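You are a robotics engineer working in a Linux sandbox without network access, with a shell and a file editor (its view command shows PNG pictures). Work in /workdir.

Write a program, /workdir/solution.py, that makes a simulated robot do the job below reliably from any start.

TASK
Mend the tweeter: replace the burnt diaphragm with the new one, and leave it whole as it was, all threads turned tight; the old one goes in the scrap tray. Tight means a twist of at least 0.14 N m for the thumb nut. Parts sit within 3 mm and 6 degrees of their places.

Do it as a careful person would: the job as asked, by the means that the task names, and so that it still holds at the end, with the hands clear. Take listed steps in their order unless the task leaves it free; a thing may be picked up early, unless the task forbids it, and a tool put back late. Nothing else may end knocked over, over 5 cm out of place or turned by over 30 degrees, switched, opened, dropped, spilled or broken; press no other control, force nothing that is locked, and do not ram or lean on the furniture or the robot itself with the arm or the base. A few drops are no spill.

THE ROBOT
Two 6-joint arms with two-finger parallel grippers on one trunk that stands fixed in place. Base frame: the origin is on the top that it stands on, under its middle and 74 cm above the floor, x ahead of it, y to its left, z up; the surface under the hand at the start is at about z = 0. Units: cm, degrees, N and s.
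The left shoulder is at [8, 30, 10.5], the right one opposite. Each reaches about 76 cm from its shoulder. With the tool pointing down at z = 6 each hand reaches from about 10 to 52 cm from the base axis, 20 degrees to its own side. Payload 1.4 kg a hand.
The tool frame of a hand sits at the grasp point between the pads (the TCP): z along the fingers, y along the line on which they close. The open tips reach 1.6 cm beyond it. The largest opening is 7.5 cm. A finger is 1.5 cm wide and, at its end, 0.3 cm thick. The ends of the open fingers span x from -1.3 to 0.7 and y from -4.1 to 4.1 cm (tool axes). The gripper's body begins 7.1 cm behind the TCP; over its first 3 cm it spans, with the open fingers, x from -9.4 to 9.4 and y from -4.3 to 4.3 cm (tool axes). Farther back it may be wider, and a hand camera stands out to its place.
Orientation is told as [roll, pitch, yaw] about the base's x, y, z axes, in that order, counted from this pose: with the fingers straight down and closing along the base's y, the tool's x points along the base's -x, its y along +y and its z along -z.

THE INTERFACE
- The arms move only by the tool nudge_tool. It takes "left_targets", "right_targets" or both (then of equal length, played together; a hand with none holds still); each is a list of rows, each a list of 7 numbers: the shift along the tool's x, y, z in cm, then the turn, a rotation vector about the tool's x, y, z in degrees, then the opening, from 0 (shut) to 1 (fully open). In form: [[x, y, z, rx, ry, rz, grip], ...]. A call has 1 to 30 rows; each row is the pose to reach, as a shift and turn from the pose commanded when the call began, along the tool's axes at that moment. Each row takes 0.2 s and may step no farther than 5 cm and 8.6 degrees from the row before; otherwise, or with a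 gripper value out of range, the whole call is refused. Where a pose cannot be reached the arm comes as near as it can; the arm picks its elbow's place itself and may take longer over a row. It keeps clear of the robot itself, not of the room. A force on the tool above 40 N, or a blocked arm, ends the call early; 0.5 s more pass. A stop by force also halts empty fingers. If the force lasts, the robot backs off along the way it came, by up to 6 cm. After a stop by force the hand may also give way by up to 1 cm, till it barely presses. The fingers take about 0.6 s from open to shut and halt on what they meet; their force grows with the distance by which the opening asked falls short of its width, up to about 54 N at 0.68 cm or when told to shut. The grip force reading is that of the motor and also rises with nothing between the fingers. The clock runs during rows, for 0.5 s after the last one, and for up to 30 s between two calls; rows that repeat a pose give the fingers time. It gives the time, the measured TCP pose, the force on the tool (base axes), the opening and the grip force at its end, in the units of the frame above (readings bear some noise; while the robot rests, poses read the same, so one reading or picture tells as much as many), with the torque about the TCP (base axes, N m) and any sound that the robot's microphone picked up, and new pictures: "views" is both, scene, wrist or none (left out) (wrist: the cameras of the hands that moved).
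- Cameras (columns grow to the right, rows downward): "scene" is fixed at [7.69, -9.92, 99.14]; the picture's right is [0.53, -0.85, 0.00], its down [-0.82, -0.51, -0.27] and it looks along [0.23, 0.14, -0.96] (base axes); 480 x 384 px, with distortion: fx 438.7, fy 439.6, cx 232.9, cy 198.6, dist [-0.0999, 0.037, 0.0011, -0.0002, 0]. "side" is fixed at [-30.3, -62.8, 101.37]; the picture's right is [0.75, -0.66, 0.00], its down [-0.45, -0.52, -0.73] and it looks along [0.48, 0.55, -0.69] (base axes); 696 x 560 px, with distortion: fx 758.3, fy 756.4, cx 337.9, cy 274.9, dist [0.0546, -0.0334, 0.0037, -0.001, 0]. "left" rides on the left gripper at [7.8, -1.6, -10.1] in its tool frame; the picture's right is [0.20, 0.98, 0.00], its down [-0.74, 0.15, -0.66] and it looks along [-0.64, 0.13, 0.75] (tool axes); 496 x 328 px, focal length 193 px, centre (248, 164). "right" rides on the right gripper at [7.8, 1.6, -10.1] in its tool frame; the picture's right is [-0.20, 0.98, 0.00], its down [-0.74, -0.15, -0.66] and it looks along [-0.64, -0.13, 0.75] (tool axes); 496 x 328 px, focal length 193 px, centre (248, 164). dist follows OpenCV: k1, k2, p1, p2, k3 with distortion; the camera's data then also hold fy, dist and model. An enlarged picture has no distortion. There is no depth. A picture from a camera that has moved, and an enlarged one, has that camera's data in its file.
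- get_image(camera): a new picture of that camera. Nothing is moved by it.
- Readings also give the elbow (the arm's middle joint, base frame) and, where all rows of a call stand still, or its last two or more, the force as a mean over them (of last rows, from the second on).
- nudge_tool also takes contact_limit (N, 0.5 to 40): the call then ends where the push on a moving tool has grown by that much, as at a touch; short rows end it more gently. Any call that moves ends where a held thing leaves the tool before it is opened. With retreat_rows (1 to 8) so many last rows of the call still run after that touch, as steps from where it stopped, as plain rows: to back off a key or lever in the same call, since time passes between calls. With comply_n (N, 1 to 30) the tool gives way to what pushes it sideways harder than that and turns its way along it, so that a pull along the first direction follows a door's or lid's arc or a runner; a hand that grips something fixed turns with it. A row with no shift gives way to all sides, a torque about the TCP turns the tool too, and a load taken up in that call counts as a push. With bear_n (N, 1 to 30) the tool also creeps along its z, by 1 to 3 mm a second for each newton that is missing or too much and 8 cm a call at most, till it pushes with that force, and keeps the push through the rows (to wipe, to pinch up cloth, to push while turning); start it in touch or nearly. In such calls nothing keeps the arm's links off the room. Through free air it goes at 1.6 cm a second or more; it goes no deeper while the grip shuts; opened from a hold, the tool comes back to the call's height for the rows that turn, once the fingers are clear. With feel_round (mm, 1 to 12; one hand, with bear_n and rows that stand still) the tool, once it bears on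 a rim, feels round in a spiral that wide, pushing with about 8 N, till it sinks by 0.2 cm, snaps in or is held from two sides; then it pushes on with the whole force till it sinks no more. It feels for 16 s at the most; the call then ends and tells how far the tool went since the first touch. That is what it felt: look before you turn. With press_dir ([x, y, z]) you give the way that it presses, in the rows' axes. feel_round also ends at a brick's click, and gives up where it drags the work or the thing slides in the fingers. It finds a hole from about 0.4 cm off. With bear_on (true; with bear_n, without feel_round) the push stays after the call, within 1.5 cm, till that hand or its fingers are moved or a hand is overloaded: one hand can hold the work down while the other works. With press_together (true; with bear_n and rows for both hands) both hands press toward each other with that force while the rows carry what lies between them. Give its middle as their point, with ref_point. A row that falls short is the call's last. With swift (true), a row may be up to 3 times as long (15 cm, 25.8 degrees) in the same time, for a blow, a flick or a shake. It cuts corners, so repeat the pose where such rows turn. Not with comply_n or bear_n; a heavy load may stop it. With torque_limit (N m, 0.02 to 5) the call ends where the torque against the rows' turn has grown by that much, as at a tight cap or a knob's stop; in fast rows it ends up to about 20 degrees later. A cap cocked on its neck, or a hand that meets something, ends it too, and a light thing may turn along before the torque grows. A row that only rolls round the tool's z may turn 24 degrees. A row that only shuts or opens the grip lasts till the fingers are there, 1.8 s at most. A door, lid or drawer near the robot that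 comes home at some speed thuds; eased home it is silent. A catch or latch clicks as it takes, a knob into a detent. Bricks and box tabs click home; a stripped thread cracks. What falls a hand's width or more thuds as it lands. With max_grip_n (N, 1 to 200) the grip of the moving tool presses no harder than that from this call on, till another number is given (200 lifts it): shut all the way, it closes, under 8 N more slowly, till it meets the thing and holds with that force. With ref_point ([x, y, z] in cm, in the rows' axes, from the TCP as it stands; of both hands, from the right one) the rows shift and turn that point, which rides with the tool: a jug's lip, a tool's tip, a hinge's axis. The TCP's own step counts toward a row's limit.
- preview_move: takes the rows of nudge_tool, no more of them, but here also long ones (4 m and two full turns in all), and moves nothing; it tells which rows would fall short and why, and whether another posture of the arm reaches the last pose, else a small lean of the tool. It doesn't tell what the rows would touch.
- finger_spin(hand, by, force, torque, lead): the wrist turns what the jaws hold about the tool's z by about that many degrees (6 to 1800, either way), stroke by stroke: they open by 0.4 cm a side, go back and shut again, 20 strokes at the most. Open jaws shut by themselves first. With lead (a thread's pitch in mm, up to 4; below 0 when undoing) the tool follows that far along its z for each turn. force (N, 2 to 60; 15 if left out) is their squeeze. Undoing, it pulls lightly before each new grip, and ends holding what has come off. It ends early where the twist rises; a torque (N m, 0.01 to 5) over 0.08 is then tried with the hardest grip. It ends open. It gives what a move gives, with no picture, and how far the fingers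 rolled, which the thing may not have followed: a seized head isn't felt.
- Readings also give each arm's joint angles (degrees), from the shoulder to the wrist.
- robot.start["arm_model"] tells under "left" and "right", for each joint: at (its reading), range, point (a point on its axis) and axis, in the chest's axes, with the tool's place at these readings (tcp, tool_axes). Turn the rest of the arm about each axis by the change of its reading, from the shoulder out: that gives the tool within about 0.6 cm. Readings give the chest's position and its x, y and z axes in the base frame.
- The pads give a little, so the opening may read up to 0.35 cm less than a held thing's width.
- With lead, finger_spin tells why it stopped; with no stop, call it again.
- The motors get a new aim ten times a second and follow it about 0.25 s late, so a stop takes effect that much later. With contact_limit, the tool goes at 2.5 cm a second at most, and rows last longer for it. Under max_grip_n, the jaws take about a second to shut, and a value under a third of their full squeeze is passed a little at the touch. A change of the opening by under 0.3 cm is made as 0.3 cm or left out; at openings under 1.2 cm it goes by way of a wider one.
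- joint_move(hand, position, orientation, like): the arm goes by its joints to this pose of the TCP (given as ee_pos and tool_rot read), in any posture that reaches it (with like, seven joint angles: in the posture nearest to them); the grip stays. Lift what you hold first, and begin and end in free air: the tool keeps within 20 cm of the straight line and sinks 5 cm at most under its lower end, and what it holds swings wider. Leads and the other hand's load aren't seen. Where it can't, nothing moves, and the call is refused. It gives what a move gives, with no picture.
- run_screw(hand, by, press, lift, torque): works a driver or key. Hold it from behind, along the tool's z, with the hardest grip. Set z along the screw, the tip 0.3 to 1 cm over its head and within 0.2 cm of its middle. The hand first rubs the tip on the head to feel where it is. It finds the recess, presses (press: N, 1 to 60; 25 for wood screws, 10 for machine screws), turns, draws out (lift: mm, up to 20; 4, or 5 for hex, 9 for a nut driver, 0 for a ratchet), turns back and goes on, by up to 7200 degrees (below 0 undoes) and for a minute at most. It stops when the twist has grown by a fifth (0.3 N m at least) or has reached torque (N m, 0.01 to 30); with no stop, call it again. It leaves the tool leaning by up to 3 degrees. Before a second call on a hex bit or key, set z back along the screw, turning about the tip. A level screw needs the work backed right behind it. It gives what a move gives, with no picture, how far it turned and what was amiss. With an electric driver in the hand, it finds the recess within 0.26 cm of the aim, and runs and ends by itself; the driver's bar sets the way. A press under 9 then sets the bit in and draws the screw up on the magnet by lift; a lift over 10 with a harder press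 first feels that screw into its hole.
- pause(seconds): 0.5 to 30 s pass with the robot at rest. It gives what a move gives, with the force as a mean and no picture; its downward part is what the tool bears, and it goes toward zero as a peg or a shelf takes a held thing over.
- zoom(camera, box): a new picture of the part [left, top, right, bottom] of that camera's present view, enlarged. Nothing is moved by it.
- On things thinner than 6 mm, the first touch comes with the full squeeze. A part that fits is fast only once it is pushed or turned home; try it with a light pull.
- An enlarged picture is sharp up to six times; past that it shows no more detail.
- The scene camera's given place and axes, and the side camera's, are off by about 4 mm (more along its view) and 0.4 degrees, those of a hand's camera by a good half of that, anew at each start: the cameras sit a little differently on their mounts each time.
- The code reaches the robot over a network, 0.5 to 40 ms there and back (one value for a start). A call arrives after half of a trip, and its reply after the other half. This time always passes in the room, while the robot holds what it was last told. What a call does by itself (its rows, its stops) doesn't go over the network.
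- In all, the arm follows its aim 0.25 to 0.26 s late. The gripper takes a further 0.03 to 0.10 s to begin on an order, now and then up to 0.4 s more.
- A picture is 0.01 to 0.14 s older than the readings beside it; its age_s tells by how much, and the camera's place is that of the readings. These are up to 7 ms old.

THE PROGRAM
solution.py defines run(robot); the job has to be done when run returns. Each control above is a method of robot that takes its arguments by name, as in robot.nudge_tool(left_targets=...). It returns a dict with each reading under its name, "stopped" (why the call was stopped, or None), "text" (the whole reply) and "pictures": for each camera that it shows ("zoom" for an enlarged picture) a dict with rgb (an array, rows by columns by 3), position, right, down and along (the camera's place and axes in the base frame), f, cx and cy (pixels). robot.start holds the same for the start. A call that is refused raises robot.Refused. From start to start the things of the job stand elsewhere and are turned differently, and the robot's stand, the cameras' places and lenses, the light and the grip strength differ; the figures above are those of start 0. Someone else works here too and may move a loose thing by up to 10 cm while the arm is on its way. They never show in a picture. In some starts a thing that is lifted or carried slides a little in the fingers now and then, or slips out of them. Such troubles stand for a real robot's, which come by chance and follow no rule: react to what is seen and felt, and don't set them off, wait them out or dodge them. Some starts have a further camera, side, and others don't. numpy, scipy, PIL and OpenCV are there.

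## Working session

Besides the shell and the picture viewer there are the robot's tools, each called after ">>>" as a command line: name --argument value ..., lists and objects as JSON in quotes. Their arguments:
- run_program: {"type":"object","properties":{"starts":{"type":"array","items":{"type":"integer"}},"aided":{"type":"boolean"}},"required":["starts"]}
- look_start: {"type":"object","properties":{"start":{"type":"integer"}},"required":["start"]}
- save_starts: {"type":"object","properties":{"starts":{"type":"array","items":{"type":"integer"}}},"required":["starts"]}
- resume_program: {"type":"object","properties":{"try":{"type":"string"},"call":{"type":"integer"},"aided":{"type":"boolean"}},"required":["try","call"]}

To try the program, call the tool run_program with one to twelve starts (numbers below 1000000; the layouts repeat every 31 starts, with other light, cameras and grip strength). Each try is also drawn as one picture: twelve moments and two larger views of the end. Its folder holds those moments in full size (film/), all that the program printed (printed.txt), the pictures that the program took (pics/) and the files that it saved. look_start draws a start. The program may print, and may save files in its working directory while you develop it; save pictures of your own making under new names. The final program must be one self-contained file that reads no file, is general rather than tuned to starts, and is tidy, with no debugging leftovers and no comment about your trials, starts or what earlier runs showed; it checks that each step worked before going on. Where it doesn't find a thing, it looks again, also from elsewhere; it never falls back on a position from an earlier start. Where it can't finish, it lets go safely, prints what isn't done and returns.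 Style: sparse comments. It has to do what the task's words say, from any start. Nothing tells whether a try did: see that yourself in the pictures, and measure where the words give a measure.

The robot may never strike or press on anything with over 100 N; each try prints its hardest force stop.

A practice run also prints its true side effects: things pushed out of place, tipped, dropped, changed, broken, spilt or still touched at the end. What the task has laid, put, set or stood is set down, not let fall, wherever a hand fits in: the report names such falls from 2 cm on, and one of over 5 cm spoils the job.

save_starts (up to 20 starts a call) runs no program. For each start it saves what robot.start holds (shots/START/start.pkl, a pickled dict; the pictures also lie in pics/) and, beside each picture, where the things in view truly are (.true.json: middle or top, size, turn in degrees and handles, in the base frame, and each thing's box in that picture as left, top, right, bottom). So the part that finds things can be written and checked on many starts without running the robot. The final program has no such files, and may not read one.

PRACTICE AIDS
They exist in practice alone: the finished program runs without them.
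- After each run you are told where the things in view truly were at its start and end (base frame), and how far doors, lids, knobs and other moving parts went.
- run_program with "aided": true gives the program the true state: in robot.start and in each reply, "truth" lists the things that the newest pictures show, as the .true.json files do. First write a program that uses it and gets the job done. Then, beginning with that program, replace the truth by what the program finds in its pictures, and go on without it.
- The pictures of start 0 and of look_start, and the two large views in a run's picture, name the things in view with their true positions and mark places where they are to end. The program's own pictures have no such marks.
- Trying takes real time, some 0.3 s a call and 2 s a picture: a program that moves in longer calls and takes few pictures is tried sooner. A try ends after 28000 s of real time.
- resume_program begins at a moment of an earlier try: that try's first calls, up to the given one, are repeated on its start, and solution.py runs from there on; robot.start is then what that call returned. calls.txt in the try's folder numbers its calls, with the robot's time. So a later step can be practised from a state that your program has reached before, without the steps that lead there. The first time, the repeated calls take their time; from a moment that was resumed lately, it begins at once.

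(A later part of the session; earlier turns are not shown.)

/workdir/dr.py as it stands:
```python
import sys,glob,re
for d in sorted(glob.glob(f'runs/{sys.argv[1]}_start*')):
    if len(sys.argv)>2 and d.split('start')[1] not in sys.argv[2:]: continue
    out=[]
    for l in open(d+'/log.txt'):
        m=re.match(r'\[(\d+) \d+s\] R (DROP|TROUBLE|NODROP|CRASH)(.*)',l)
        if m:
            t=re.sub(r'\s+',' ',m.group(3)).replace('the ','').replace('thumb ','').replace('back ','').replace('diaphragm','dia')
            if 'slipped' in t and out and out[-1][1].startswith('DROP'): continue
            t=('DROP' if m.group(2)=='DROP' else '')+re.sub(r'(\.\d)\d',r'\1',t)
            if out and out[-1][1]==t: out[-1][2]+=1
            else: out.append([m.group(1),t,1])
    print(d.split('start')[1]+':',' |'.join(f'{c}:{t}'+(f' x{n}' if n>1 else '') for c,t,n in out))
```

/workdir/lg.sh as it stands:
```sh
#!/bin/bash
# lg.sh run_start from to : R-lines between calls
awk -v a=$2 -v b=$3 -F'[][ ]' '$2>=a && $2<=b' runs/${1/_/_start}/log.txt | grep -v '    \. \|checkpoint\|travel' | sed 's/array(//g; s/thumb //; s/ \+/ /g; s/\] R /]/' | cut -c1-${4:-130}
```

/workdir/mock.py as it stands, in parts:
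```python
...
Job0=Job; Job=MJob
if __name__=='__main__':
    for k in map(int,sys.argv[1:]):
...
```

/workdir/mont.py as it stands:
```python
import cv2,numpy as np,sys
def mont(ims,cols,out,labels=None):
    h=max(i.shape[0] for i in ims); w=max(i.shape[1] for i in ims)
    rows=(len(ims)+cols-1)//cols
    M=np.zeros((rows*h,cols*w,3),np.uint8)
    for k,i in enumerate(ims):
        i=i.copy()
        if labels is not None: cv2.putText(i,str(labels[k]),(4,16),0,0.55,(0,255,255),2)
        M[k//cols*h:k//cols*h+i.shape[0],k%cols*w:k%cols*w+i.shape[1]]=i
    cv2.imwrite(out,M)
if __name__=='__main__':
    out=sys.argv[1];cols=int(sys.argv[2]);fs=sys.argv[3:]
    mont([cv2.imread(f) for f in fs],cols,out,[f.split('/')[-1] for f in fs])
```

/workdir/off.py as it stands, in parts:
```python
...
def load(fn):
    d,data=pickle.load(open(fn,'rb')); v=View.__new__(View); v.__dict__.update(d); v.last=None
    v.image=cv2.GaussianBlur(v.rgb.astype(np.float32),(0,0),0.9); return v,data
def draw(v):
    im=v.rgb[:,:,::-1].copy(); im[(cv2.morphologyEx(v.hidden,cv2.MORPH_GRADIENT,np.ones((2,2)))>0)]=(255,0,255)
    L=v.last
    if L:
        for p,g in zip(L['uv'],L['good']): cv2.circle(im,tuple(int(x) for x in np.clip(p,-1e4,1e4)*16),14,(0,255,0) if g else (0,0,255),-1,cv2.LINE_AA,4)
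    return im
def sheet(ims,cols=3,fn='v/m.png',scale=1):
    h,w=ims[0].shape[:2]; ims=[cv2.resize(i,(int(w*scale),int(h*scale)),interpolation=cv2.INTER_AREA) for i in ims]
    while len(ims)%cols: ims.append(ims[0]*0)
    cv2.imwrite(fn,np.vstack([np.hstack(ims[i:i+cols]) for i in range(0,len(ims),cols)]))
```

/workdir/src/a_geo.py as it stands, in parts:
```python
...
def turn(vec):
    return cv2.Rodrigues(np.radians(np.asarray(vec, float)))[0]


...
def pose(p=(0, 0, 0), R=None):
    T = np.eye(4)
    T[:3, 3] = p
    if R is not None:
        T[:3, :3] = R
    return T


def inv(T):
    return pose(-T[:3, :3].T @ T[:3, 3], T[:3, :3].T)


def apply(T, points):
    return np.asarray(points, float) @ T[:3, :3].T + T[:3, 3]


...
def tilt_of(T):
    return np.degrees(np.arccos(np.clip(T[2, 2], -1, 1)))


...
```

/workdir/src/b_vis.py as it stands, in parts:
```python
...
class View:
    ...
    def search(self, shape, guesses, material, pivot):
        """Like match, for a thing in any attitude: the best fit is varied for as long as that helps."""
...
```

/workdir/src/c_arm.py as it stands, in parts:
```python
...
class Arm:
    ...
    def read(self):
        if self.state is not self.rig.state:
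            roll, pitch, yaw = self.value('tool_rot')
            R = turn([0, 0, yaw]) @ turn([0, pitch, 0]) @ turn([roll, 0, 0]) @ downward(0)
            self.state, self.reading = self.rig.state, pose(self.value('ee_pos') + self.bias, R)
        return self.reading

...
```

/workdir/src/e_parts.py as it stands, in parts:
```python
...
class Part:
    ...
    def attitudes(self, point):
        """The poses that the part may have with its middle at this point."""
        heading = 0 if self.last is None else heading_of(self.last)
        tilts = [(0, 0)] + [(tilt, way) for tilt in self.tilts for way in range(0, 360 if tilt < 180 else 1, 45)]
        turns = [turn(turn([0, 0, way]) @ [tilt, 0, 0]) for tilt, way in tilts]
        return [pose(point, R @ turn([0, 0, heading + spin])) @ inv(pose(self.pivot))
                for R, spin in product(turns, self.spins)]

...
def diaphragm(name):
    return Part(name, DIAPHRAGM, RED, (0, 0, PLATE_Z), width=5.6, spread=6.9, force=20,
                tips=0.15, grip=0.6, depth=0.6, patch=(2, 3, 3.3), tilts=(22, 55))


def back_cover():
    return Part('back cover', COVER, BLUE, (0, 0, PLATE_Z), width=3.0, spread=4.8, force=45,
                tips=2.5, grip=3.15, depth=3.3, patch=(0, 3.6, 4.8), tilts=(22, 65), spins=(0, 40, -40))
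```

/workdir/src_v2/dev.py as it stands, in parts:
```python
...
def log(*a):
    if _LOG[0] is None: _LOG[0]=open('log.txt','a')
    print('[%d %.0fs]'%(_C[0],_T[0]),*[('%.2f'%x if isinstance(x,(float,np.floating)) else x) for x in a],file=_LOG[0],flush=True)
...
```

>>> run_program --starts '[160,163,166,169,172,175,178,181,184,187]'

```text
start 160: the program ran to its end; ended at 798 s after 498 calls; force stops 0; side effects: none; picture: runs/027_start160/film.png
truly, at the start (base frame, cm): new diaphragm middle [25.9, 20.0, 2.1], turned -116.0 degrees; back cover middle [32.0, 2.5, 8.5], turned -90.0 degrees; thumb nut middle [28.9, -1.5, 9.6], turned -90.0 degrees; thumb nut middle [35.8, 2.5, 9.6], turned -90.0 degrees; thumb nut middle [28.9, 6.5, 9.6], turned -90.0 degrees; scrap tray top [35.2, -19.0, 1.5], turned -93.0 degrees; scrap tray middle [35.2, -19.0, 2.4], turned -93.0 degrees; tweeter magnet middle [31.2, 2.5, 5.6], turned -90.0 degrees; brown job board middle [30.7, 2.5, 1.0], turned -90.0 degrees; tweeter leaflet middle [56.0, 2.5, 13.3], turned -90.0 degrees
truly, at the end (base frame, cm): new diaphragm middle [31.1, 2.4, 7.1], turned -92.0 degrees; back cover middle [37.2, 14.9, 2.9], turned 74.0 degrees; thumb nut middle [21.7, -1.7, 1.8], turned -107.0 degrees; thumb nut middle [41.7, -3.0, 1.8], turned -86.0 degrees; thumb nut middle [22.9, 10.7, 1.8], turned 107.0 degrees; burnt diaphragm middle [35.8, -19.2, 2.5], turned -2.0 degrees; scrap tray top [35.2, -19.1, 1.5], turned -93.0 degrees; valve carton middle [16.2, -90.8, 1.2], turned -10.0 degrees; scrap tray middle [35.2, -19.1, 2.4], turned -93.0 degrees
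13 troubles; Not done: the back cover is not in place; the thumb nut 1 is not tight; the thumb nut 2 is not tight

start 163: the program ran to its end; ended at 1182 s after 729 calls; force stops 0; side effects: none; picture: runs/027_start163/film.png
truly, at the start (base frame, cm): new diaphragm middle [27.4, 15.0, 2.1], turned -148.0 degrees; back cover middle [32.0, 2.5, 8.5], turned -90.0 degrees; thumb nut middle [28.9, -1.5, 9.6], turned -90.0 degrees; thumb nut middle [35.8, 2.5, 9.6], turned -90.0 degrees; thumb nut middle [28.9, 6.5, 9.6], turned -90.0 degrees; scrap tray top [35.2, -19.0, 1.5], turned -93.0 degrees; scrap tray middle [35.2, -19.0, 2.4], turned -93.0 degrees; tweeter magnet middle [31.2, 2.5, 5.6], turned -90.0 degrees; brown job board middle [30.7, 2.5, 1.0], turned -90.0 degrees; tweeter leaflet middle [57.0, 3.3, 13.3], turned -90.0 degrees
truly, at the end (base frame, cm): new diaphragm middle [31.2, 2.5, 7.1], turned -155.0 degrees; back cover middle [32.1, 2.5, 8.5], turned -90.0 degrees; thumb nut middle [28.9, -1.5, 9.6], turned -47.0 degrees; thumb nut middle [35.8, 2.5, 9.6], turned -159.0 degrees; thumb nut middle [28.9, 6.5, 9.6], turned -166.0 degrees; burnt diaphragm middle [36.3, -19.1, 2.5], turned -152.0 degrees; scrap tray top [35.2, -19.0, 1.5], turned -93.0 degrees; valve carton middle [16.2, -90.8, 1.2], turned -10.0 degrees; scrap tray middle [35.2, -19.0, 2.4], turned -93.0 degrees
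5 troubles; The tweeter is mended.

start 166: the program ran to its end; ended at 1085 s after 683 calls; force stops 0; side effects: none; picture: runs/027_start166/film.png
truly, at the start (base frame, cm): new diaphragm middle [30.3, 9.5, 2.1], turned 13.0 degrees; back cover middle [32.0, -2.5, 8.5], turned -90.0 degrees; thumb nut middle [28.9, -6.5, 9.6], turned -90.0 degrees; thumb nut middle [35.8, -2.5, 9.6], turned -90.0 degrees; thumb nut middle [28.9, 1.5, 9.6], turned -90.0 degrees; scrap tray top [35.2, -24.0, 1.5], turned -93.0 degrees; scrap tray middle [35.2, -24.0, 2.4], turned -93.0 degrees; tweeter magnet middle [31.2, -2.5, 5.6], turned -90.0 degrees; tweeter leaflet middle [57.4, -4.9, 13.3], turned -90.0 degrees; brown job board middle [30.7, -2.5, 1.0], turned -90.0 degrees
truly, at the end (base frame, cm): back cover middle [32.0, -2.5, 8.5], turned -91.0 degrees; thumb nut middle [28.9, -6.5, 9.6], turned -159.0 degrees; thumb nut middle [35.8, -2.5, 9.6], turned -152.0 degrees; thumb nut middle [28.9, 1.5, 9.6], turned -92.0 degrees; burnt diaphragm middle [35.7, -23.8, 2.5], turned -87.0 degrees; scrap tray top [35.2, -24.0, 1.5], turned -93.0 degrees; scrap tray middle [35.2, -24.0, 2.4], turned -93.0 degrees; valve carton middle [16.2, -95.8, 1.2], turned -10.0 degrees
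3 troubles; The tweeter is mended.

start 169: the program ran to its end; ended at 794 s after 484 calls; force stops 0; side effects: none; picture: runs/027_start169/film.png
truly, at the start (base frame, cm): new diaphragm middle [29.6, 20.5, 2.1], turned -175.0 degrees; back cover middle [32.0, 2.5, 8.5], turned -90.0 degrees; thumb nut middle [28.9, -1.5, 9.6], turned -90.0 degrees; thumb nut middle [35.8, 2.5, 9.6], turned -90.0 degrees; thumb nut middle [28.9, 6.5, 9.6], turned -90.0 degrees; scrap tray top [35.2, -19.0, 1.5], turned -93.0 degrees; scrap tray middle [35.2, -19.0, 2.4], turned -93.0 degrees; tweeter magnet middle [31.2, 2.5, 5.6], turned -90.0 degrees; brown job board middle [30.7, 2.5, 1.0], turned -90.0 degrees; tweeter leaflet middle [57.5, 3.6, 13.3], turned -91.0 degrees
truly, at the end (base frame, cm): new diaphragm middle [31.3, 2.5, 7.1], turned -155.0 degrees; back cover middle [12.5, 10.2, 1.8], turned -106.0 degrees; thumb nut middle [22.2, -3.3, 1.8], turned -113.0 degrees; thumb nut middle [41.1, 7.5, 1.8], turned -146.0 degrees; thumb nut middle [33.4, 13.8, 1.8], turned -122.0 degrees; burnt diaphragm middle [35.5, -18.9, 2.5], turned -77.0 degrees; scrap tray top [35.2, -19.0, 1.5], turned -93.0 degrees; valve carton middle [16.2, -90.8, 1.2], turned -10.0 degrees; scrap tray middle [35.2, -19.0, 2.4], turned -93.0 degrees
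13 troubles; Not done: the back cover is not in place; the thumb nut 1 is not tight; the thumb nut 2 is not tight

start 172: the program ran to its end; ended at 1088 s after 688 calls; force stops 0; side effects: none; picture: runs/027_start172/film.png
truly, at the start (base frame, cm): new diaphragm middle [34.8, 15.2, 2.1], turned 98.0 degrees; back cover middle [32.0, 2.5, 8.5], turned -90.0 degrees; thumb nut middle [28.9, -1.5, 9.6], turned -90.0 degrees; thumb nut middle [35.8, 2.5, 9.6], turned -90.0 degrees; thumb nut middle [28.9, 6.5, 9.6], turned -90.0 degrees; scrap tray top [35.2, -19.0, 1.5], turned -93.0 degrees; scrap tray middle [35.2, -19.0, 2.4], turned -93.0 degrees; tweeter magnet middle [31.2, 2.5, 5.6], turned -90.0 degrees; brown job board middle [30.7, 2.5, 1.0], turned -90.0 degrees; tweeter leaflet middle [56.0, 2.5, 13.3], turned -90.0 degrees
truly, at the end (base frame, cm): back cover middle [32.1, 2.5, 8.5], turned -90.0 degrees; thumb nut middle [28.9, -1.5, 9.6], turned -26.0 degrees; thumb nut middle [35.8, 2.5, 9.6], turned -87.0 degrees; thumb nut middle [28.9, 6.5, 9.6], turned -159.0 degrees; burnt diaphragm middle [35.8, -19.0, 2.5], turned -70.0 degrees; scrap tray top [35.2, -19.0, 1.5], turned -93.0 degrees; valve carton middle [16.2, -90.8, 1.2], turned -10.0 degrees; scrap tray middle [35.2, -19.0, 2.4], turned -93.0 degrees
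4 troubles; The tweeter is mended.

start 175: the program ran to its end; ended at 1038 s after 652 calls; force stops 0; side effects: none; picture: runs/027_start175/film.png
truly, at the start (base frame, cm): new diaphragm middle [25.2, 13.0, 2.1], turned 54.0 degrees; back cover middle [37.0, 7.5, 8.5], turned -90.0 degrees; thumb nut middle [33.9, 3.5, 9.6], turned -90.0 degrees; thumb nut middle [40.8, 7.5, 9.6], turned -90.0 degrees; thumb nut middle [33.9, 11.5, 9.6], turned -90.0 degrees; scrap tray top [40.2, -14.0, 1.5], turned -93.0 degrees; scrap tray middle [40.2, -14.0, 2.4], turned -93.0 degrees; tweeter magnet middle [36.2, 7.5, 5.6], turned -90.0 degrees; brown job board middle [35.7, 7.5, 1.0], turned -90.0 degrees; tweeter leaflet middle [61.8, 4.5, 13.3], turned -91.0 degrees
truly, at the end (base frame, cm): back cover middle [37.0, 7.5, 8.5], turned -90.0 degrees; thumb nut middle [33.9, 3.5, 9.6], turned 146.0 degrees; thumb nut middle [40.8, 7.5, 9.6], turned -147.0 degrees; thumb nut middle [33.9, 11.5, 9.6], turned -150.0 degrees; burnt diaphragm middle [41.2, -14.0, 2.5], turned -12.0 degrees; scrap tray top [40.2, -14.0, 1.5], turned -93.0 degrees; valve carton middle [21.2, -85.8, 1.2], turned -10.0 degrees; brown mailer left inner wall middle [9.7, -95.7, 0.2], turned to -0.0 degrees (shut 90.0, open 0.0)
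truly, parts that move: brown mailer left inner wall turns from 90 (shut) to 0 (open) degrees: -0 at the start, -0 to -0 on the way, -0 at the end
3 troubles; The tweeter is mended.

start 178: the program ran to its end; ended at 543 s after 305 calls; force stops 2, the hardest at 40 N; side effects: none; picture: runs/027_start178/film.png
truly, at the start (base frame, cm): new diaphragm middle [24.9, 7.3, 2.1], turned -138.0 degrees; back cover middle [37.0, 7.5, 8.5], turned -90.0 degrees; thumb nut middle [33.9, 3.5, 9.6], turned -90.0 degrees; thumb nut middle [40.8, 7.5, 9.6], turned -90.0 degrees; thumb nut middle [33.9, 11.5, 9.6], turned -90.0 degrees; scrap tray top [40.2, -14.0, 1.5], turned -93.0 degrees; scrap tray middle [40.2, -14.0, 2.4], turned -93.0 degrees; tweeter magnet middle [36.2, 7.5, 5.6], turned -90.0 degrees; brown job board middle [35.7, 7.5, 1.0], turned -90.0 degrees; tweeter leaflet middle [61.9, 7.5, 13.3], turned -91.0 degrees
truly, at the end (base frame, cm): new diaphragm middle [24.9, 7.3, 2.1], turned -138.0 degrees; back cover middle [29.2, 16.3, 2.9], turned -86.0 degrees; thumb nut middle [27.7, 1.0, 1.8], turned -112.0 degrees; thumb nut middle [45.1, 14.7, 1.8], turned -143.0 degrees; thumb nut middle [37.5, 18.5, 1.8], turned -178.0 degrees; burnt diaphragm middle [42.7, -5.4, 2.5], turned -146.0 degrees; scrap tray top [46.1, -6.2, 1.5], turned -164.0 degrees; valve carton middle [21.2, -85.8, 1.2], turned -10.0 degrees; brown mailer left inner wall middle [9.7, -95.7, 0.2], turned to -0.0 degrees (shut 90.0, open 0.0)
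truly, parts that move: brown mailer left inner wall turns from 90 (shut) to 0 (open) degrees: -0 at the start, -0 to -0 on the way, -0 at the end
15 troubles; Not done: the burnt diaphragm is not in the scrap tray; the new diaphragm is not in place; the back

start 181: the program ran to its end; ended at 1061 s after 675 calls; force stops 0; side effects: none; picture: runs/027_start181/film.png
truly, at the start (base frame, cm): new diaphragm middle [32.1, 26.2, 2.2], turned 167.0 degrees; back cover middle [32.0, 2.5, 8.5], turned -90.0 degrees; thumb nut middle [28.9, -1.5, 9.6], turned -90.0 degrees; thumb nut middle [35.8, 2.5, 9.6], turned -90.0 degrees; thumb nut middle [28.9, 6.5, 9.6], turned -90.0 degrees; scrap tray top [35.2, -19.0, 1.5], turned -93.0 degrees; scrap tray middle [35.2, -19.0, 2.4], turned -93.0 degrees; tweeter magnet middle [31.2, 2.5, 5.6], turned -90.0 degrees; brown job board middle [30.7, 2.5, 1.0], turned -90.0 degrees; tweeter leaflet middle [57.2, 1.6, 13.3], turned -92.0 degrees
truly, at the end (base frame, cm): new diaphragm middle [31.2, 2.5, 7.1], turned -135.0 degrees; back cover middle [32.0, 2.5, 8.5], turned -90.0 degrees; thumb nut middle [28.9, -1.5, 9.6], turned 179.0 degrees; thumb nut middle [35.8, 2.5, 9.6], turned -55.0 degrees; thumb nut middle [28.9, 6.5, 9.6], turned -161.0 degrees; burnt diaphragm middle [35.7, -19.1, 2.5], turned -69.0 degrees; scrap tray top [35.2, -19.0, 1.5], turned -93.0 degrees; valve carton middle [16.2, -90.8, 1.2], turned -10.0 degrees; scrap tray middle [35.2, -19.0, 2.4], turned -93.0 degrees
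2 troubles; The tweeter is mended.

start 184: the program ran to its end; ended at 1375 s after 777 calls; force stops 0; side effects: none; picture: runs/027_start184/film.png
truly, at the start (base frame, cm): new diaphragm middle [44.9, 6.9, 2.1], turned 38.0 degrees; back cover middle [37.0, -7.5, 8.5], turned -90.0 degrees; thumb nut middle [33.9, -11.5, 9.6], turned -90.0 degrees; thumb nut middle [40.8, -7.5, 9.6], turned -90.0 degrees; thumb nut middle [33.9, -3.5, 9.6], turned -90.0 degrees; scrap tray top [40.2, -29.0, 1.5], turned -93.0 degrees; scrap tray middle [40.2, -29.0, 2.4], turned -93.0 degrees; tweeter magnet middle [36.2, -7.5, 5.6], turned -90.0 degrees; brown job board middle [35.7, -7.5, 1.0], turned -90.0 degrees; tweeter leaflet middle [62.7, -10.5, 13.3], turned -90.0 degrees
truly, at the end (base frame, cm): back cover middle [35.8, -6.8, 8.5], turned 29.0 degrees; thumb nut middle [33.9, -11.5, 9.6], turned -127.0 degrees; thumb nut middle [40.8, -7.5, 9.6], turned -123.0 degrees; thumb nut middle [33.9, -3.5, 9.6], turned -130.0 degrees; burnt diaphragm middle [40.7, -29.1, 2.5], turned -88.0 degrees; scrap tray top [40.2, -29.0, 1.5], turned -93.0 degrees; scrap tray middle [40.2, -29.0, 2.4], turned -93.0 degrees
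5 troubles; The tweeter is mended.

start 187: the program ran to its end; ended at 1042 s after 642 calls; force stops 0; side effects: none; picture: runs/027_start187/film.png
truly, at the start (base frame, cm): new diaphragm middle [30.5, 17.6, 2.1], turned 124.0 degrees; back cover middle [32.0, 2.5, 8.5], turned -90.0 degrees; thumb nut middle [28.9, -1.5, 9.6], turned -90.0 degrees; thumb nut middle [35.8, 2.5, 9.6], turned -90.0 degrees; thumb nut middle [28.9, 6.5, 9.6], turned -90.0 degrees; scrap tray top [35.2, -19.0, 1.5], turned -93.0 degrees; scrap tray middle [35.2, -19.0, 2.4], turned -93.0 degrees; tweeter leaflet middle [56.8, 5.6, 13.3], turned -89.0 degrees; tweeter magnet middle [31.2, 2.5, 5.6], turned -90.0 degrees; brown job board middle [30.7, 2.5, 1.0], turned -90.0 degrees
truly, at the end (base frame, cm): back cover middle [32.1, 2.5, 8.5], turned -90.0 degrees; thumb nut middle [28.9, -1.5, 9.6], turned -138.0 degrees; thumb nut middle [35.8, 2.5, 9.6], turned -161.0 degrees; thumb nut middle [28.9, 6.5, 9.6], turned -74.0 degrees; burnt diaphragm middle [35.8, -19.0, 2.5], turned -70.0 degrees; scrap tray top [35.2, -19.0, 1.5], turned -93.0 degrees; valve carton middle [16.2, -90.8, 1.2], turned -10.0 degrees; scrap tray middle [35.2, -19.0, 2.4], turned -93.0 degrees
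4 troubles; The tweeter is mended.
```

```bash
cd /workdir; python3 dr.py 027 | cut -c1-900
```

```text
160: 230:DROP burnt dia 5 18 [ 2.9 -7.3 10.8] |318:DROP cover 7 15 [ 4.2 5.8 11.2] |342: fingers missed cover x8 |455:DROP fake tweeter [-0.9 -5.2 0. 0. 0. 0.1] |464: fingers missed cover x3
163: 80:DROP fake tweeter [ 5.9 2.8 0. 0. 0. -2.4 ] |83: tweeter is not where it was |229:DROP burnt dia 8 18 [ 3.8 -12.8 10.9] |284:DROP new dia 11 15 [-0. 0. 11.4] |360:DROP cover 11 16 [-0.5 -1.6 11.6] |587: nut 3 is not where it was
166: 204:DROP cover 0 15 [ 0.0 -0.0 10.9] |273:DROP new dia 5 24 [-0.7 11.0 11.7] |640:DROP fake tweeter [3.8 0.0 0. 0. 0. 0.6] |643: tweeter is not where it was
169: 236:DROP new dia 2 18 [-1.7 18.0 7.2] |298:DROP cover 6 15 [-5.4 7.3 11.5] |323: fingers missed cover x11
172: 194:DROP cover 8 15 [-5.8 11.1 11.7 ] |222:DROP burnt dia 0 20 [-0.0 -0.0 8.3] |274:DROP new dia 4 14 [ 3.1 10.8 10.1] |370: nut 1 is not where it was
175: 202:DROP cover 10 15 [-2.5 12.9 7.7 ] |229:DROP burnt dia 8 17 [ 4.6 -13.3 11.6] |515: nut 3 is not where it was
178: 206:DROP cover 7 15 [-7.1 8.3 12.1] |233:DROP burnt dia 12 18 [ 4.7 -19.8 10.7] |269: scrap tray is not seen clearly |281: no bare place is seen for burnt dia |283: there is no room to put burnt dia down x10 |303: burnt dia slipped out of fingers
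181: 201: cover slipped out of fingers |267:DROP new dia 4 19 [ 1.8 20.6 7.2]
184: 195:DROP cover 0 15 [-0.0 -0.0 10.9] |243:DROP burnt dia 0 20 [-0.0 0.0 8.2] |322:DROP cover 6 15 [-5.4 -7.5 11.4] |413: cover is nowhere to be seen |427: cover is not where it was
187: 127: nut 3 slipped out of fingers |194: nut 1 slipped out of fingers |211:DROP cover 8 15 [-8.7 9.7 11.7 ] |586:DROP fake tweeter [ 0. 2.0 0. 0. 0. -0.0] |589: tweeter is not where it was
```

```bash
cd /workdir; cat pk.py; for a in "027_160 318 345" "027_169 298 326" "027_178 233 305"; do echo == $a; ./lg.sh $a 130 | grep -v "^\[[0-9]* [0-9]*s\]     \." | grep -v patches | head -42; done
```

```text
import sys,glob,cv2,numpy as np
from mont import mont
# pk.py cols width run_start:sNNN ...
cols,w=int(sys.argv[1]),int(sys.argv[2]); ims=[];L=[]
for a in sys.argv[3:]:
    r,ss=a.split(':')
    for s in ss.split(','):
        f=sorted(glob.glob(f'runs/{r.replace("_","_start")}/s{int(s):03d}_*.jpg'))[0]; i=cv2.imread(f); k=min(w/i.shape[1],w*.7/i.shape[0])
        ims.append(cv2.resize(i,None,fx=k,fy=k,interpolation=cv2.INTER_AREA)); L.append(r.split('_')[1]+' '+f.split('/')[-1][1:-4])
mont(ims,cols,'v/a.jpg',L)
== 027_160 318 345
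[318 551s]inhand back cover 0.99 [-0.05 -0.11 0.06 -0.1 1.21 -0.16] s086_held
[318 551s]DROP back cover 7 15 [ 4.28 5.88 11.22]
[322 558s]TROUBLE the back cover slipped out of the fingers
[331 571s]find back cover 0.99 [36.99 14.24 4.52] 0.28 s093_find
[332 571s]exam back cover 0.99 [-0.02 0.01 0.02 -0.01 0.04 -0.05] s094_ex
[333 575s]plan back cover left 10 -22.50
[336 579s]exam back cover 0.99 [-0.05 -0.04 -0. 0.27 0.41 0.01] s095_ex
[338 581s]exam back cover 0.99 [ 0.02 0.04 -0. 0.23 0.41 0.11] s096_ex
[340 582s]exam back cover 1.00 [-0.02 -0.01 -0.02 0.23 0.57 -0.04] s097_ex
[340 582s]took back cover [-0.03 -0.06 -0.02 0.03 0.09 -0.14]
[342 586s]TROUBLE the fingers missed the back cover
== 027_169 298 326
[298 516s]inhand back cover 0.99 [ 0.03 0.06 0.02 -0.11 1.19 0.11] s086_held
[298 516s]DROP back cover 6 15 [-5.44 7.36 11.53]
[302 523s]TROUBLE the back cover slipped out of the fingers
[312 542s]find back cover 0.92 [13.22 9.19 3.76] 1.25 s093_find
[313 542s]exam back cover 0.91 [ 0.02 0.02 0.03 0.19 -0.26 0.13] s094_ex
[314 546s]plan back cover left 10 0.00
[317 551s]exam back cover 0.98 [ 0.01 -0.1 0.04 -0.21 -0.42 -0.23] s095_ex
[319 553s]exam back cover 0.97 [ 0.02 0.05 -0.04 -0.12 -0.29 0.31] s096_ex
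[321 554s]exam back cover 0.91 [-0.08 -0.01 0.01 -0.09 -0.14 -0.2 ] s097_ex
[321 554s]took back cover [ 0.03 0. -0. -0.19 -0.11 -0.04]
[323 558s]TROUBLE the fingers missed the back cover
== 027_178 233 305
[233 434s]inhand burnt diaphragm 0.88 [ 0.04 0.05 0.08 0.82 -0.16 -0. ] s055_held
[233 434s]DROP burnt diaphragm 12 18 [ 4.79 -19.89 10.79]
[237 444s]TROUBLE the burnt diaphragm slipped out of the fingers
[248 463s]find burnt diaphragm 0.90 [ 37.5 -13.04 2.86] 1.53 s062_find
[249 463s]exam burnt diaphragm 0.99 [-0.02 0. 0. -0.08 -0.62 0. ] s063_ex
[250 464s]plan burnt diaphragm right 10 52.50
[253 475s]exam burnt diaphragm 1.00 [ 0.09 -0.02 0.01 0.18 0.88 -0.01] s064_ex
[255 476s]exam burnt diaphragm 1.00 [-0.07 -0.05 -0.02 0.28 0.54 0.04] s065_ex
[258 478s]exam burnt diaphragm 1.00 [-0.02 0.05 0.03 0.26 0.35 0.02] s066_ex
[258 478s]took burnt diaphragm [-0.06 0. -0.06 -0.08 0.09 0.21]
[261 485s]inhand burnt diaphragm 1.00 [ 0.16 -0.16 0.03 -0.13 0.06 -0.02] s067_held
[263 489s]tray 0.99 [ 38.75 -21.25 1.1 ] 130.00 s068_tray
[265 491s]tray 0.98 [ 37.25 -27.75 1.1 ] 130.80 s069_tray
[267 494s]tray 0.97 [ 35.05 -33.45 1.1 ] 128.40 s070_tray
[269 496s]tray 0.97 [ 33.05 -39.45 1.1 ] 126.00 s071_tray
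[269 496s]TROUBLE the scrap tray is not seen clearly
[271 498s]spot burnt diaphragm [ -4.82 -27.87 1.7 ] 0.00 6.85 0
[273 501s]bare 259 259 421 s072_bare
[273 501s]spot burnt diaphragm [ -7.32 -20.37 1.7 ] 0.00 6.85 0
[275 503s]bare 258 258 421 s073_bare
[275 503s]spot burnt diaphragm [ -3.57 -14.12 1.7 ] 0.00 6.60 0
[277 505s]bare 251 252 421 s074_bare
[277 505s]spot burnt diaphragm [ 5.18 -11.62 1.7 ] 0.00 6.25 3
[279 508s]bare 247 247 421 s075_bare
[279 508s]spot burnt diaphragm [ 8.93 -10.37 1.7 ] 0.00 6.61 0
[281 510s]bare 277 277 421 s076_bare
[281 510s]TROUBLE no bare place is seen for the burnt diaphragm
[283 512s]TROUBLE there is no room to put the burnt diaphragm down
[285 514s]TROUBLE there is no room to put the burnt diaphragm down
[287 516s]TROUBLE there is no room to put the burnt diaphragm down
[289 518s]TROUBLE there is no room to put the burnt diaphragm down
[291 520s]TROUBLE there is no room to put the burnt diaphragm down
[293 521s]TROUBLE there is no room to put the burnt diaphragm down
[295 523s]TROUBLE there is no room to put the burnt diaphragm down
[297 525s]TROUBLE there is no room to put the burnt diaphragm down
[299 527s]TROUBLE there is no room to put the burnt diaphragm down
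[301 530s]TROUBLE there is no room to put the burnt diaphragm down
[303 534s]TROUBLE the burnt diaphragm slipped out of the fingers
```

```bash
cd /workdir; ls runs/027_start178/ | grep -E "s0(5[6-9]|6[01])" | grep jpg; python3 pk.py 4 330 027_160:93,95 027_169:93,95 027_178:56,62,64,67,68,69,71,72
```

```text
s056_dropscene.jpg
s057_dropside.jpg
s058_survey.jpg
s059_survey.jpg
s060_survey.jpg
s061_survey.jpg
```

View /workdir/v/a.jpg

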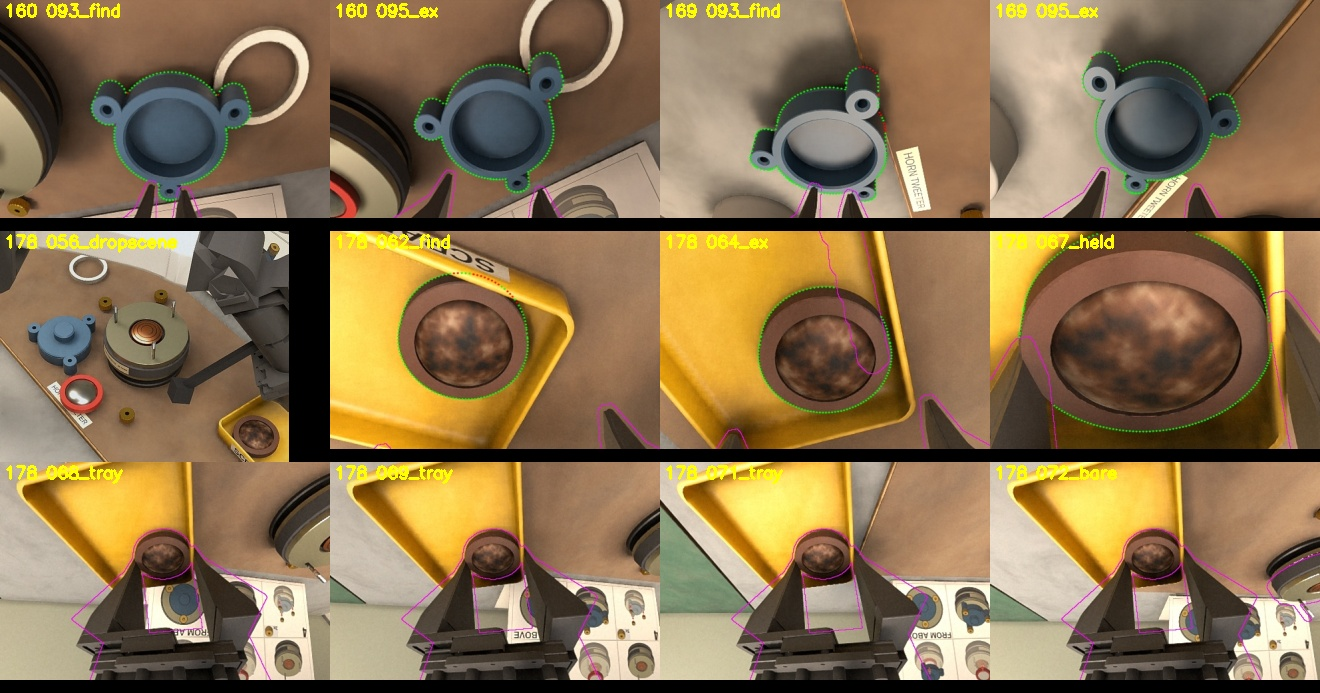

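```bash
cd /workdir; grep -E "^\[(259|260) " runs/027_start178/log.txt | cut -c1-200; grep -h -A1 "R took burnt" runs/026_start*/log.txt | grep -o "gap [0-9.]*" | tr '\n' ' '; echo; grep -h -A1 "R took new" runs/026_start*/log.txt | grep -o "gap [0-9.]*" | tr '\n' ' '; for a in "027_163 583 600" "027_172 366 383" "027_175 511 528" "027_184 322 440"; do echo == $a; ./lg.sh $a 110 | grep -v "^\[[0-9]* [0-9]*s\]     \." | grep -v patches | head -24; done
```

```text
[259 484s]     . nudge_ r 2>[0. 0. 0. 0. 0. 0. 0.] {'max_grip_n': 20} p [ 38.48 -10.83   4.39] [ -3.8 -12.7  83.7] F [-1.3, -1.4, 0.0] Tz -0.02 gap 5.85 16.90 q 50.70 -50.20  left_mean force: [0.48, 0
[260 485s]     . nudge_ r 3>[-0.33 -0.1  -1.46  0.    0.    0.    0.  ]  p [ 38.57 -10.77   5.7 ] [ -3.8 -12.6  83.7] F [-1.8, -1.0, -1.9] Tz 0.01 gap 5.84 16.70 q 53.60 -50.20  
gap 5.54 gap 5.52 gap 5.59 gap 5.54 gap 5.58 gap 5.55 gap 5.56 gap 5.57 gap 5.52 gap 5.68 gap 5.60 gap 5.61 gap 5.57 
gap 5.61 gap 5.57 gap 5.67 gap 5.57 gap 5.54 gap 5.64 gap 5.56 gap 5.59 gap 5.52 gap 5.70 gap 5.67 gap 5.63 == 027_163 583 600
[583 942s]exam nut 2 0.85 [-0.04 -0.1 0.12 0.16 1.46 0.06] s180_ex
[583 942s]sits nut 2 [-0.04 -0.1 0.12] 0.00
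[584 943s]plan nut 3 left 10 0.00
[587 952s]exam nut 3 0.09 [ 0.15 -3.75 0.32 -0.43 0.59 0. ] s181_ex
[587 952s]TROUBLE the nut 3 is not where it was
[593 968s]find nut 3 0.13 [22.18 -6.54 2.06] 70.57 s182_find
[600 981s]find nut 3 0.50 [22.76 -7.55 1.94] 59.43 s187_find
== 027_172 366 383
[366 595s]exam back cover 0.94 [ 0.04 -0.02 -0. -0.02 0.31 -0.01] s111_ex
[366 595s]sits back cover [ 0.04 -0.02 -0. ] 0.00
[367 596s]plan nut 1 left 10 -37.50
[370 603s]exam nut 1 0.00 [-0.64 -3.33 0. 0. 0. -0. ] s112_ex
[370 603s]TROUBLE the nut 1 is not where it was
[376 619s]find nut 1 0.24 [45.02 -2.18 2.15] 121.39 s113_find
[383 632s]find nut 1 0.93 [34.25 -9.19 1.71] 1.83 s118_find
== 027_175 511 528
[511 831s]exam nut 2 0.88 [ 0.01 -0.03 0.02 1.55 1.46 -0.17] s142_ex
[511 831s]sits nut 2 [ 0.01 -0.03 0.02] 0.00
[512 832s]plan nut 3 left 10 -7.50
[515 842s]exam nut 3 0.00 [ 0.39 -3.46 0. 0. -0. -0. ] s143_ex
[515 842s]TROUBLE the nut 3 is not where it was
[519 846s]find nut 3 0.00 [25.05 -1.85 1.94] 0.00 s144_find
[526 859s]find nut 3 0.95 [27.48 8.9 2.02] 1.60 s149_find
[527 859s]exam nut 3 0.89 [-0.01 -0.01 0.02 -0.99 0. -0.08] s150_ex
[528 860s]plan nut 3 left 25 37.50
== 027_184 322 440
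[322 553s]inhand back cover 0.99 [ 0.04 -0.07 -0. 0.33 1.13 0.23] s093_held
[322 553s]DROP back cover 6 15 [-5.48 -7.5 11.42]
[326 559s]TROUBLE the back cover slipped out of the fingers
[335 571s]find back cover 0.71 [ 29.6 -14.42 5.86] 96.46 s100_find
[336 571s]exam back cover 0.53 [-0.22 -0.07 0.12 -2.34 -0.72 -0.75] s101_ex
[338 581s]find back cover 0.49 [ 38.77 -20.69 3.45] 44.28 s102_find
[341 594s]find back cover 0.24 [ 51.25 -12.36 3.9 ] 74.35 s103_find
[343 600s]find back cover 0.44 [ 19.34 -13.96 4.43] 73.95 s104_find
[347 608s]find back cover 0.28 [52.26 -4.72 3.55] 28.00 s106_find
[349 614s]find back cover 0.34 [ 19.5 -12.37 3.74] 73.46 s107_find
[351 621s]find back cover 0.45 [ 51.84 -33.66 2.13] 61.64 s108_find
[353 626s]find back cover 0.35 [ 53.51 -21.78 2.41] 81.01 s109_find
[357 635s]find back cover 0.40 [35.7 -2.94 2.32] 77.33 s111_find
[359 642s]find back cover 0.37 [23.52 -8.53 3.15] 66.72 s112_find
[362 655s]find back cover 0.18 [39.68 11.54 3.43] 68.68 s113_find
[364 662s]find back cover 0.42 [33.71 26.3 2.51] 62.49 s114_find
[369 676s]find back cover 0.40 [ 36.86 -12.84 3.34] 64.58 s116_find
[371 684s]find back cover 0.27 [ 51.28 -36.32 3.55] 73.95 s117_find
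[373 690s]find back cover 0.26 [ 51.29 -39.49 3.09] 58.65 s118_find
[375 695s]find back cover 0.29 [ 52.3 -22.18 4.22] 62.37 s119_find
[381 717s]find back cover 0.27 [ 35.76 -17.54 4.41] 67.19 s121_find
[384 727s]find back cover 0.18 [18.71 19.78 4.25] 13.74 s122_find
[388 744s]find back cover 0.24 [41.91 11.19 2.33] 34.84 s123_find
[390 749s]find back cover 0.25 [27.95 23.39 3.96] 82.02 s124_find
```

```bash
cd /workdir; cat off.py; cat > t.py <<'EOF'
exec(open('off.py').read())
import glob
out=[]
for f in sorted(glob.glob('runs/02[1-7]_start*/s*_find.pkl')):
    d,data=pickle.load(open(f,'rb'))
    if data[0] not in ('back cover','cover','new diaphragm'): continue
    L=[l for l in open(f.rsplit('/',1)[0]+'/log.txt') if f.split('/')[-1][:-4] in l][0]
    sh=float(__import__('re').search(r' (\d\.\d\d) ',L).group(1))
    if sh>.55: out.append((f,data[0],sh))
pickle.dump(out,open('v/finds.pkl','wb')); print(len(out),sum('cover' in o[1] for o in out))
EOF
python3 t.py
```

```text
import glob,sys
exec(''.join(open('src/'+f+'.py').read() for f in 'a_geo dev b_vis c_arm d_move e_parts f_bench g_hands h_job'.split()))
def load(fn):
    d,data=pickle.load(open(fn,'rb')); v=View.__new__(View); v.__dict__.update(d); v.last=None
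    v.image=cv2.GaussianBlur(v.rgb.astype(np.float32),(0,0),0.9); return v,data
def draw(v):
    im=v.rgb[:,:,::-1].copy(); im[(cv2.morphologyEx(v.hidden,cv2.MORPH_GRADIENT,np.ones((2,2)))>0)]=(255,0,255)
    L=v.last
    if L:
        for p,g in zip(L['uv'],L['good']): cv2.circle(im,tuple(int(x) for x in np.clip(p,-1e4,1e4)*16),14,(0,255,0) if g else (0,0,255),-1,cv2.LINE_AA,4)
    return im
def sheet(ims,cols=3,fn='v/m.png',scale=1):
    h,w=ims[0].shape[:2]; ims=[cv2.resize(i,(int(w*scale),int(h*scale)),interpolation=cv2.INTER_AREA) for i in ims]
    while len(ims)%cols: ims.append(ims[0]*0)
    cv2.imwrite(fn,np.vstack([np.hstack(ims[i:i+cols]) for i in range(0,len(ims),cols)]))
125 63
```

```bash
cd /workdir; cat > t.py <<'EOF'
exec(open('off.py').read())
from multiprocessing import Pool
def one(o):
    f,name,sh=o; v,(_,point)=load(f); part=back_cover() if 'cover' in name else diaphragm(name)
    spins=(0,30,60,90) if 'cover' in name else (0,)
    G=[pose(point,turn([180,0,0])@turn([0,0,s]))@inv(pose(part.pivot)) for s in spins]
    T,s=v.search(part.shape,G,part.material,part.pivot)
    L=v.last; inner=(L['own']!=part.material) if L else None
    return f[5:-9].replace('start',''),name[:3],sh,round(float(s),2),round(tilt_of(T)),round(float(apply(T,part.pivot)[2]),1),(round(float(L['good'][inner].mean()),2),round(float(inner.mean()),2)) if L and inner.any() else None
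if __name__=='__main__':
    R=Pool(2).map(one,pickle.load(open('v/finds.pkl','rb')))
    for n in ('cov','bac','new'):
        r=sorted([x for x in R if x[1]==n],key=lambda x:-x[3]); seen={}
        print(n,len(r))
        for x in r:
            k=x[0].split('/')[0]; seen[k]=seen.get(k,0)+1
            if seen[k]<=2 and x[3]>.62: print('  ',*x)
EOF
OMP_NUM_THREADS=1 timeout 560 python3 t.py
```

```text
cov 0
bac 63
   022_104/s118 bac 0.92 0.89 179 1.4 (0.79, 0.36)
   022_104/s128 bac 0.94 0.89 179 1.4 (0.83, 0.36)
   027_160/s123 bac 1.0 0.84 179 2.3 (0.6, 0.38)
   027_160/s138 bac 1.0 0.83 178 2.3 (0.6, 0.37)
   023_149/s072 bac 0.99 0.63 176 8.1 (0.0, 0.36)
new 62
   023_153/s128 new 1.0 1.0 180 1.8 (1.0, 0.3)
   023_153/s268 new 1.0 1.0 179 1.9 (1.0, 0.3)
   027_166/s076 new 1.0 0.74 179 1.8 (0.0, 0.26)
   021_58/s017 new 1.0 0.73 176 1.8 (0.0, 0.27)
   026_228/s017 new 1.0 0.73 179 1.8 (0.0, 0.27)
   027_166/s017 new 1.0 0.73 179 1.8 (0.0, 0.27)
   022_100/s017 new 1.0 0.72 179 1.9 (0.0, 0.28)
   021_47/s017 new 0.99 0.71 168 0.6 (1.0, 0.33)
   023_125/s017 new 1.0 0.71 179 1.7 (0.0, 0.29)
   027_178/s017 new 1.0 0.71 179 2.0 (0.0, 0.29)
   027_181/s017 new 1.0 0.71 170 0.8 (1.0, 0.32)
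   027_181/s069 new 1.0 0.71 121 3.0 (0.14, 0.33)
   027_187/s017 new 1.0 0.71 179 1.7 (0.0, 0.29)
   021_61/s047 new 1.0 0.7 179 1.8 (0.0, 0.3)
   022_104/s017 new 1.0 0.7 179 1.8 (0.0, 0.3)
   022_115/s017 new 1.0 0.7 180 2.1 (0.0, 0.3)
   023_129/s017 new 1.0 0.7 179 1.8 (0.0, 0.3)
   023_141/s017 new 1.0 0.7 179 1.9 (0.0, 0.29)
   023_146/s083 new 1.0 0.7 180 1.9 (0.0, 0.3)
   023_147/s017 new 1.0 0.7 179 1.9 (0.0, 0.3)
   026_200/s017 new 1.0 0.7 169 0.8 (1.0, 0.33)
   026_214/s017 new 1.0 0.7 179 1.9 (0.0, 0.3)
   026_218/s019 new 1.0 0.7 179 1.7 (0.0, 0.3)
   026_235/s017 new 1.0 0.7 179 1.9 (0.0, 0.29)
   027_160/s017 new 1.0 0.7 179 1.9 (0.0, 0.3)
   027_184/s017 new 1.0 0.7 169 0.6 (0.98, 0.33)
   021_41/s017 new 1.0 0.69 179 1.8 (0.0, 0.32)
   021_51/s017 new 0.97 0.69 179 1.9 (0.0, 0.3)
   022_100/s070 new 1.0 0.69 170 0.6 (0.95, 0.31)
   022_105/s017 new 0.98 0.69 179 1.8 (0.0, 0.29)
   022_111/s017 new 1.0 0.69 178 1.9 (0.0, 0.31)
   023_129/s095 new 1.0 0.69 179 1.8 (0.0, 0.31)
   023_136/s017 new 0.99 0.69 179 1.8 (0.0, 0.3)
   026_203/s017 new 1.0 0.69 179 1.9 (0.0, 0.3)
   026_208/s017 new 1.0 0.69 179 2.0 (0.0, 0.31)
   026_215/s017 new 1.0 0.69 179 1.8 (0.0, 0.3)
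   026_222/s017 new 1.0 0.69 179 1.8 (0.0, 0.31)
   027_163/s017 new 1.0 0.69 179 1.9 (0.0, 0.31)
   027_163/s085 new 1.0 0.69 179 7.6 (0.0, 0.31)
   027_169/s017 new 1.0 0.69 179 2.0 (0.0, 0.31)
   027_175/s017 new 1.0 0.69 179 1.9 (1.0, 0.31)
   021_46/s017 new 1.0 0.68 179 1.7 (0.0, 0.31)
   022_101/s069 new 0.98 0.68 180 1.9 (0.0, 0.33)
   022_110/s017 new 1.0 0.68 179 1.9 (0.0, 0.32)
   023_125/s071 new 1.0 0.68 179 1.9 (0.0, 0.32)
   023_141/s123 new 1.0 0.68 180 1.8 (0.0, 0.32)
   023_149/s017 new 1.0 0.68 179 1.9 (0.0, 0.31)
   026_209/s017 new 1.0 0.68 179 1.9 (0.0, 0.32)
   026_225/s017 new 1.0 0.68 179 2.0 (0.0, 0.32)
   026_229/s017 new 0.98 0.68 179 1.9 (0.0, 0.3)
   027_169/s065 new 1.0 0.68 178 1.9 (0.0, 0.33)
   027_172/s017 new 1.0 0.68 179 1.8 (0.0, 0.32)
   021_35/s017 new 1.0 0.67 179 1.7 (0.0, 0.32)
   021_55/s018 new 1.0 0.67 179 2.0 (0.0, 0.33)
   022_101/s017 new 0.99 0.67 180 1.9 (0.0, 0.32)
   022_107/s017 new 1.0 0.67 179 1.9 (0.0, 0.33)
   023_146/s017 new 1.0 0.67 179 2.0 (0.0, 0.33)
   027_172/s078 new 1.0 0.67 180 1.8 (0.0, 0.32)
```

```bash
cd /workdir; cat > t.py <<'EOF'
exec(open('off.py').read())
ims=[]
for f in ['027_start169/s093','027_start169/s098','027_start160/s093','022_start104/s118','023_start149/s072','027_start184/s100']:
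    v,(name,point)=load(f'runs/{f}_find.pkl'); part=back_cover()
    G=[pose(point,turn([180,0,0])@turn([0,0,s]))@inv(pose(part.pivot)) for s in (0,30,60,90)] if '184' not in f else part.attitudes(point)
    T,s=v.search(part.shape,G,part.material,part.pivot); print(f,point,s,apply(T,part.pivot),tilt_of(T)); ims.append(draw(v))
sheet(ims,3,'v/m.png',.8)
EOF
python3 t.py
```

```text
027_start169/s093 [13.5  10.25  3.36] 0.21035714285714288 [10.55  7.17  4.11] 170.95929212070516
027_start169/s098 [13.19  9.15  3.36] 0.23470688190314357 [11.38  4.56  4.18] 155.2798148756016
027_start160/s093 [37.25 13.75  3.36] 0.8215962441314554 [37.02 14.23  2.29] 178.89564337766708
022_start104/s118 [14.59 -9.72  3.36] 0.8893617021276595 [14.61 -9.78  1.44] 179.3752970814529
023_start149/s072 [35.    9.    8.96] 0.6331877729257642 [35.37  8.82  8.06] 175.55875368754383
027_start184/s100 [ 31.5  -14.5    3.36] 0.5925324675324676 [ 30.78 -15.15   6.92] 44.3554820188354
```

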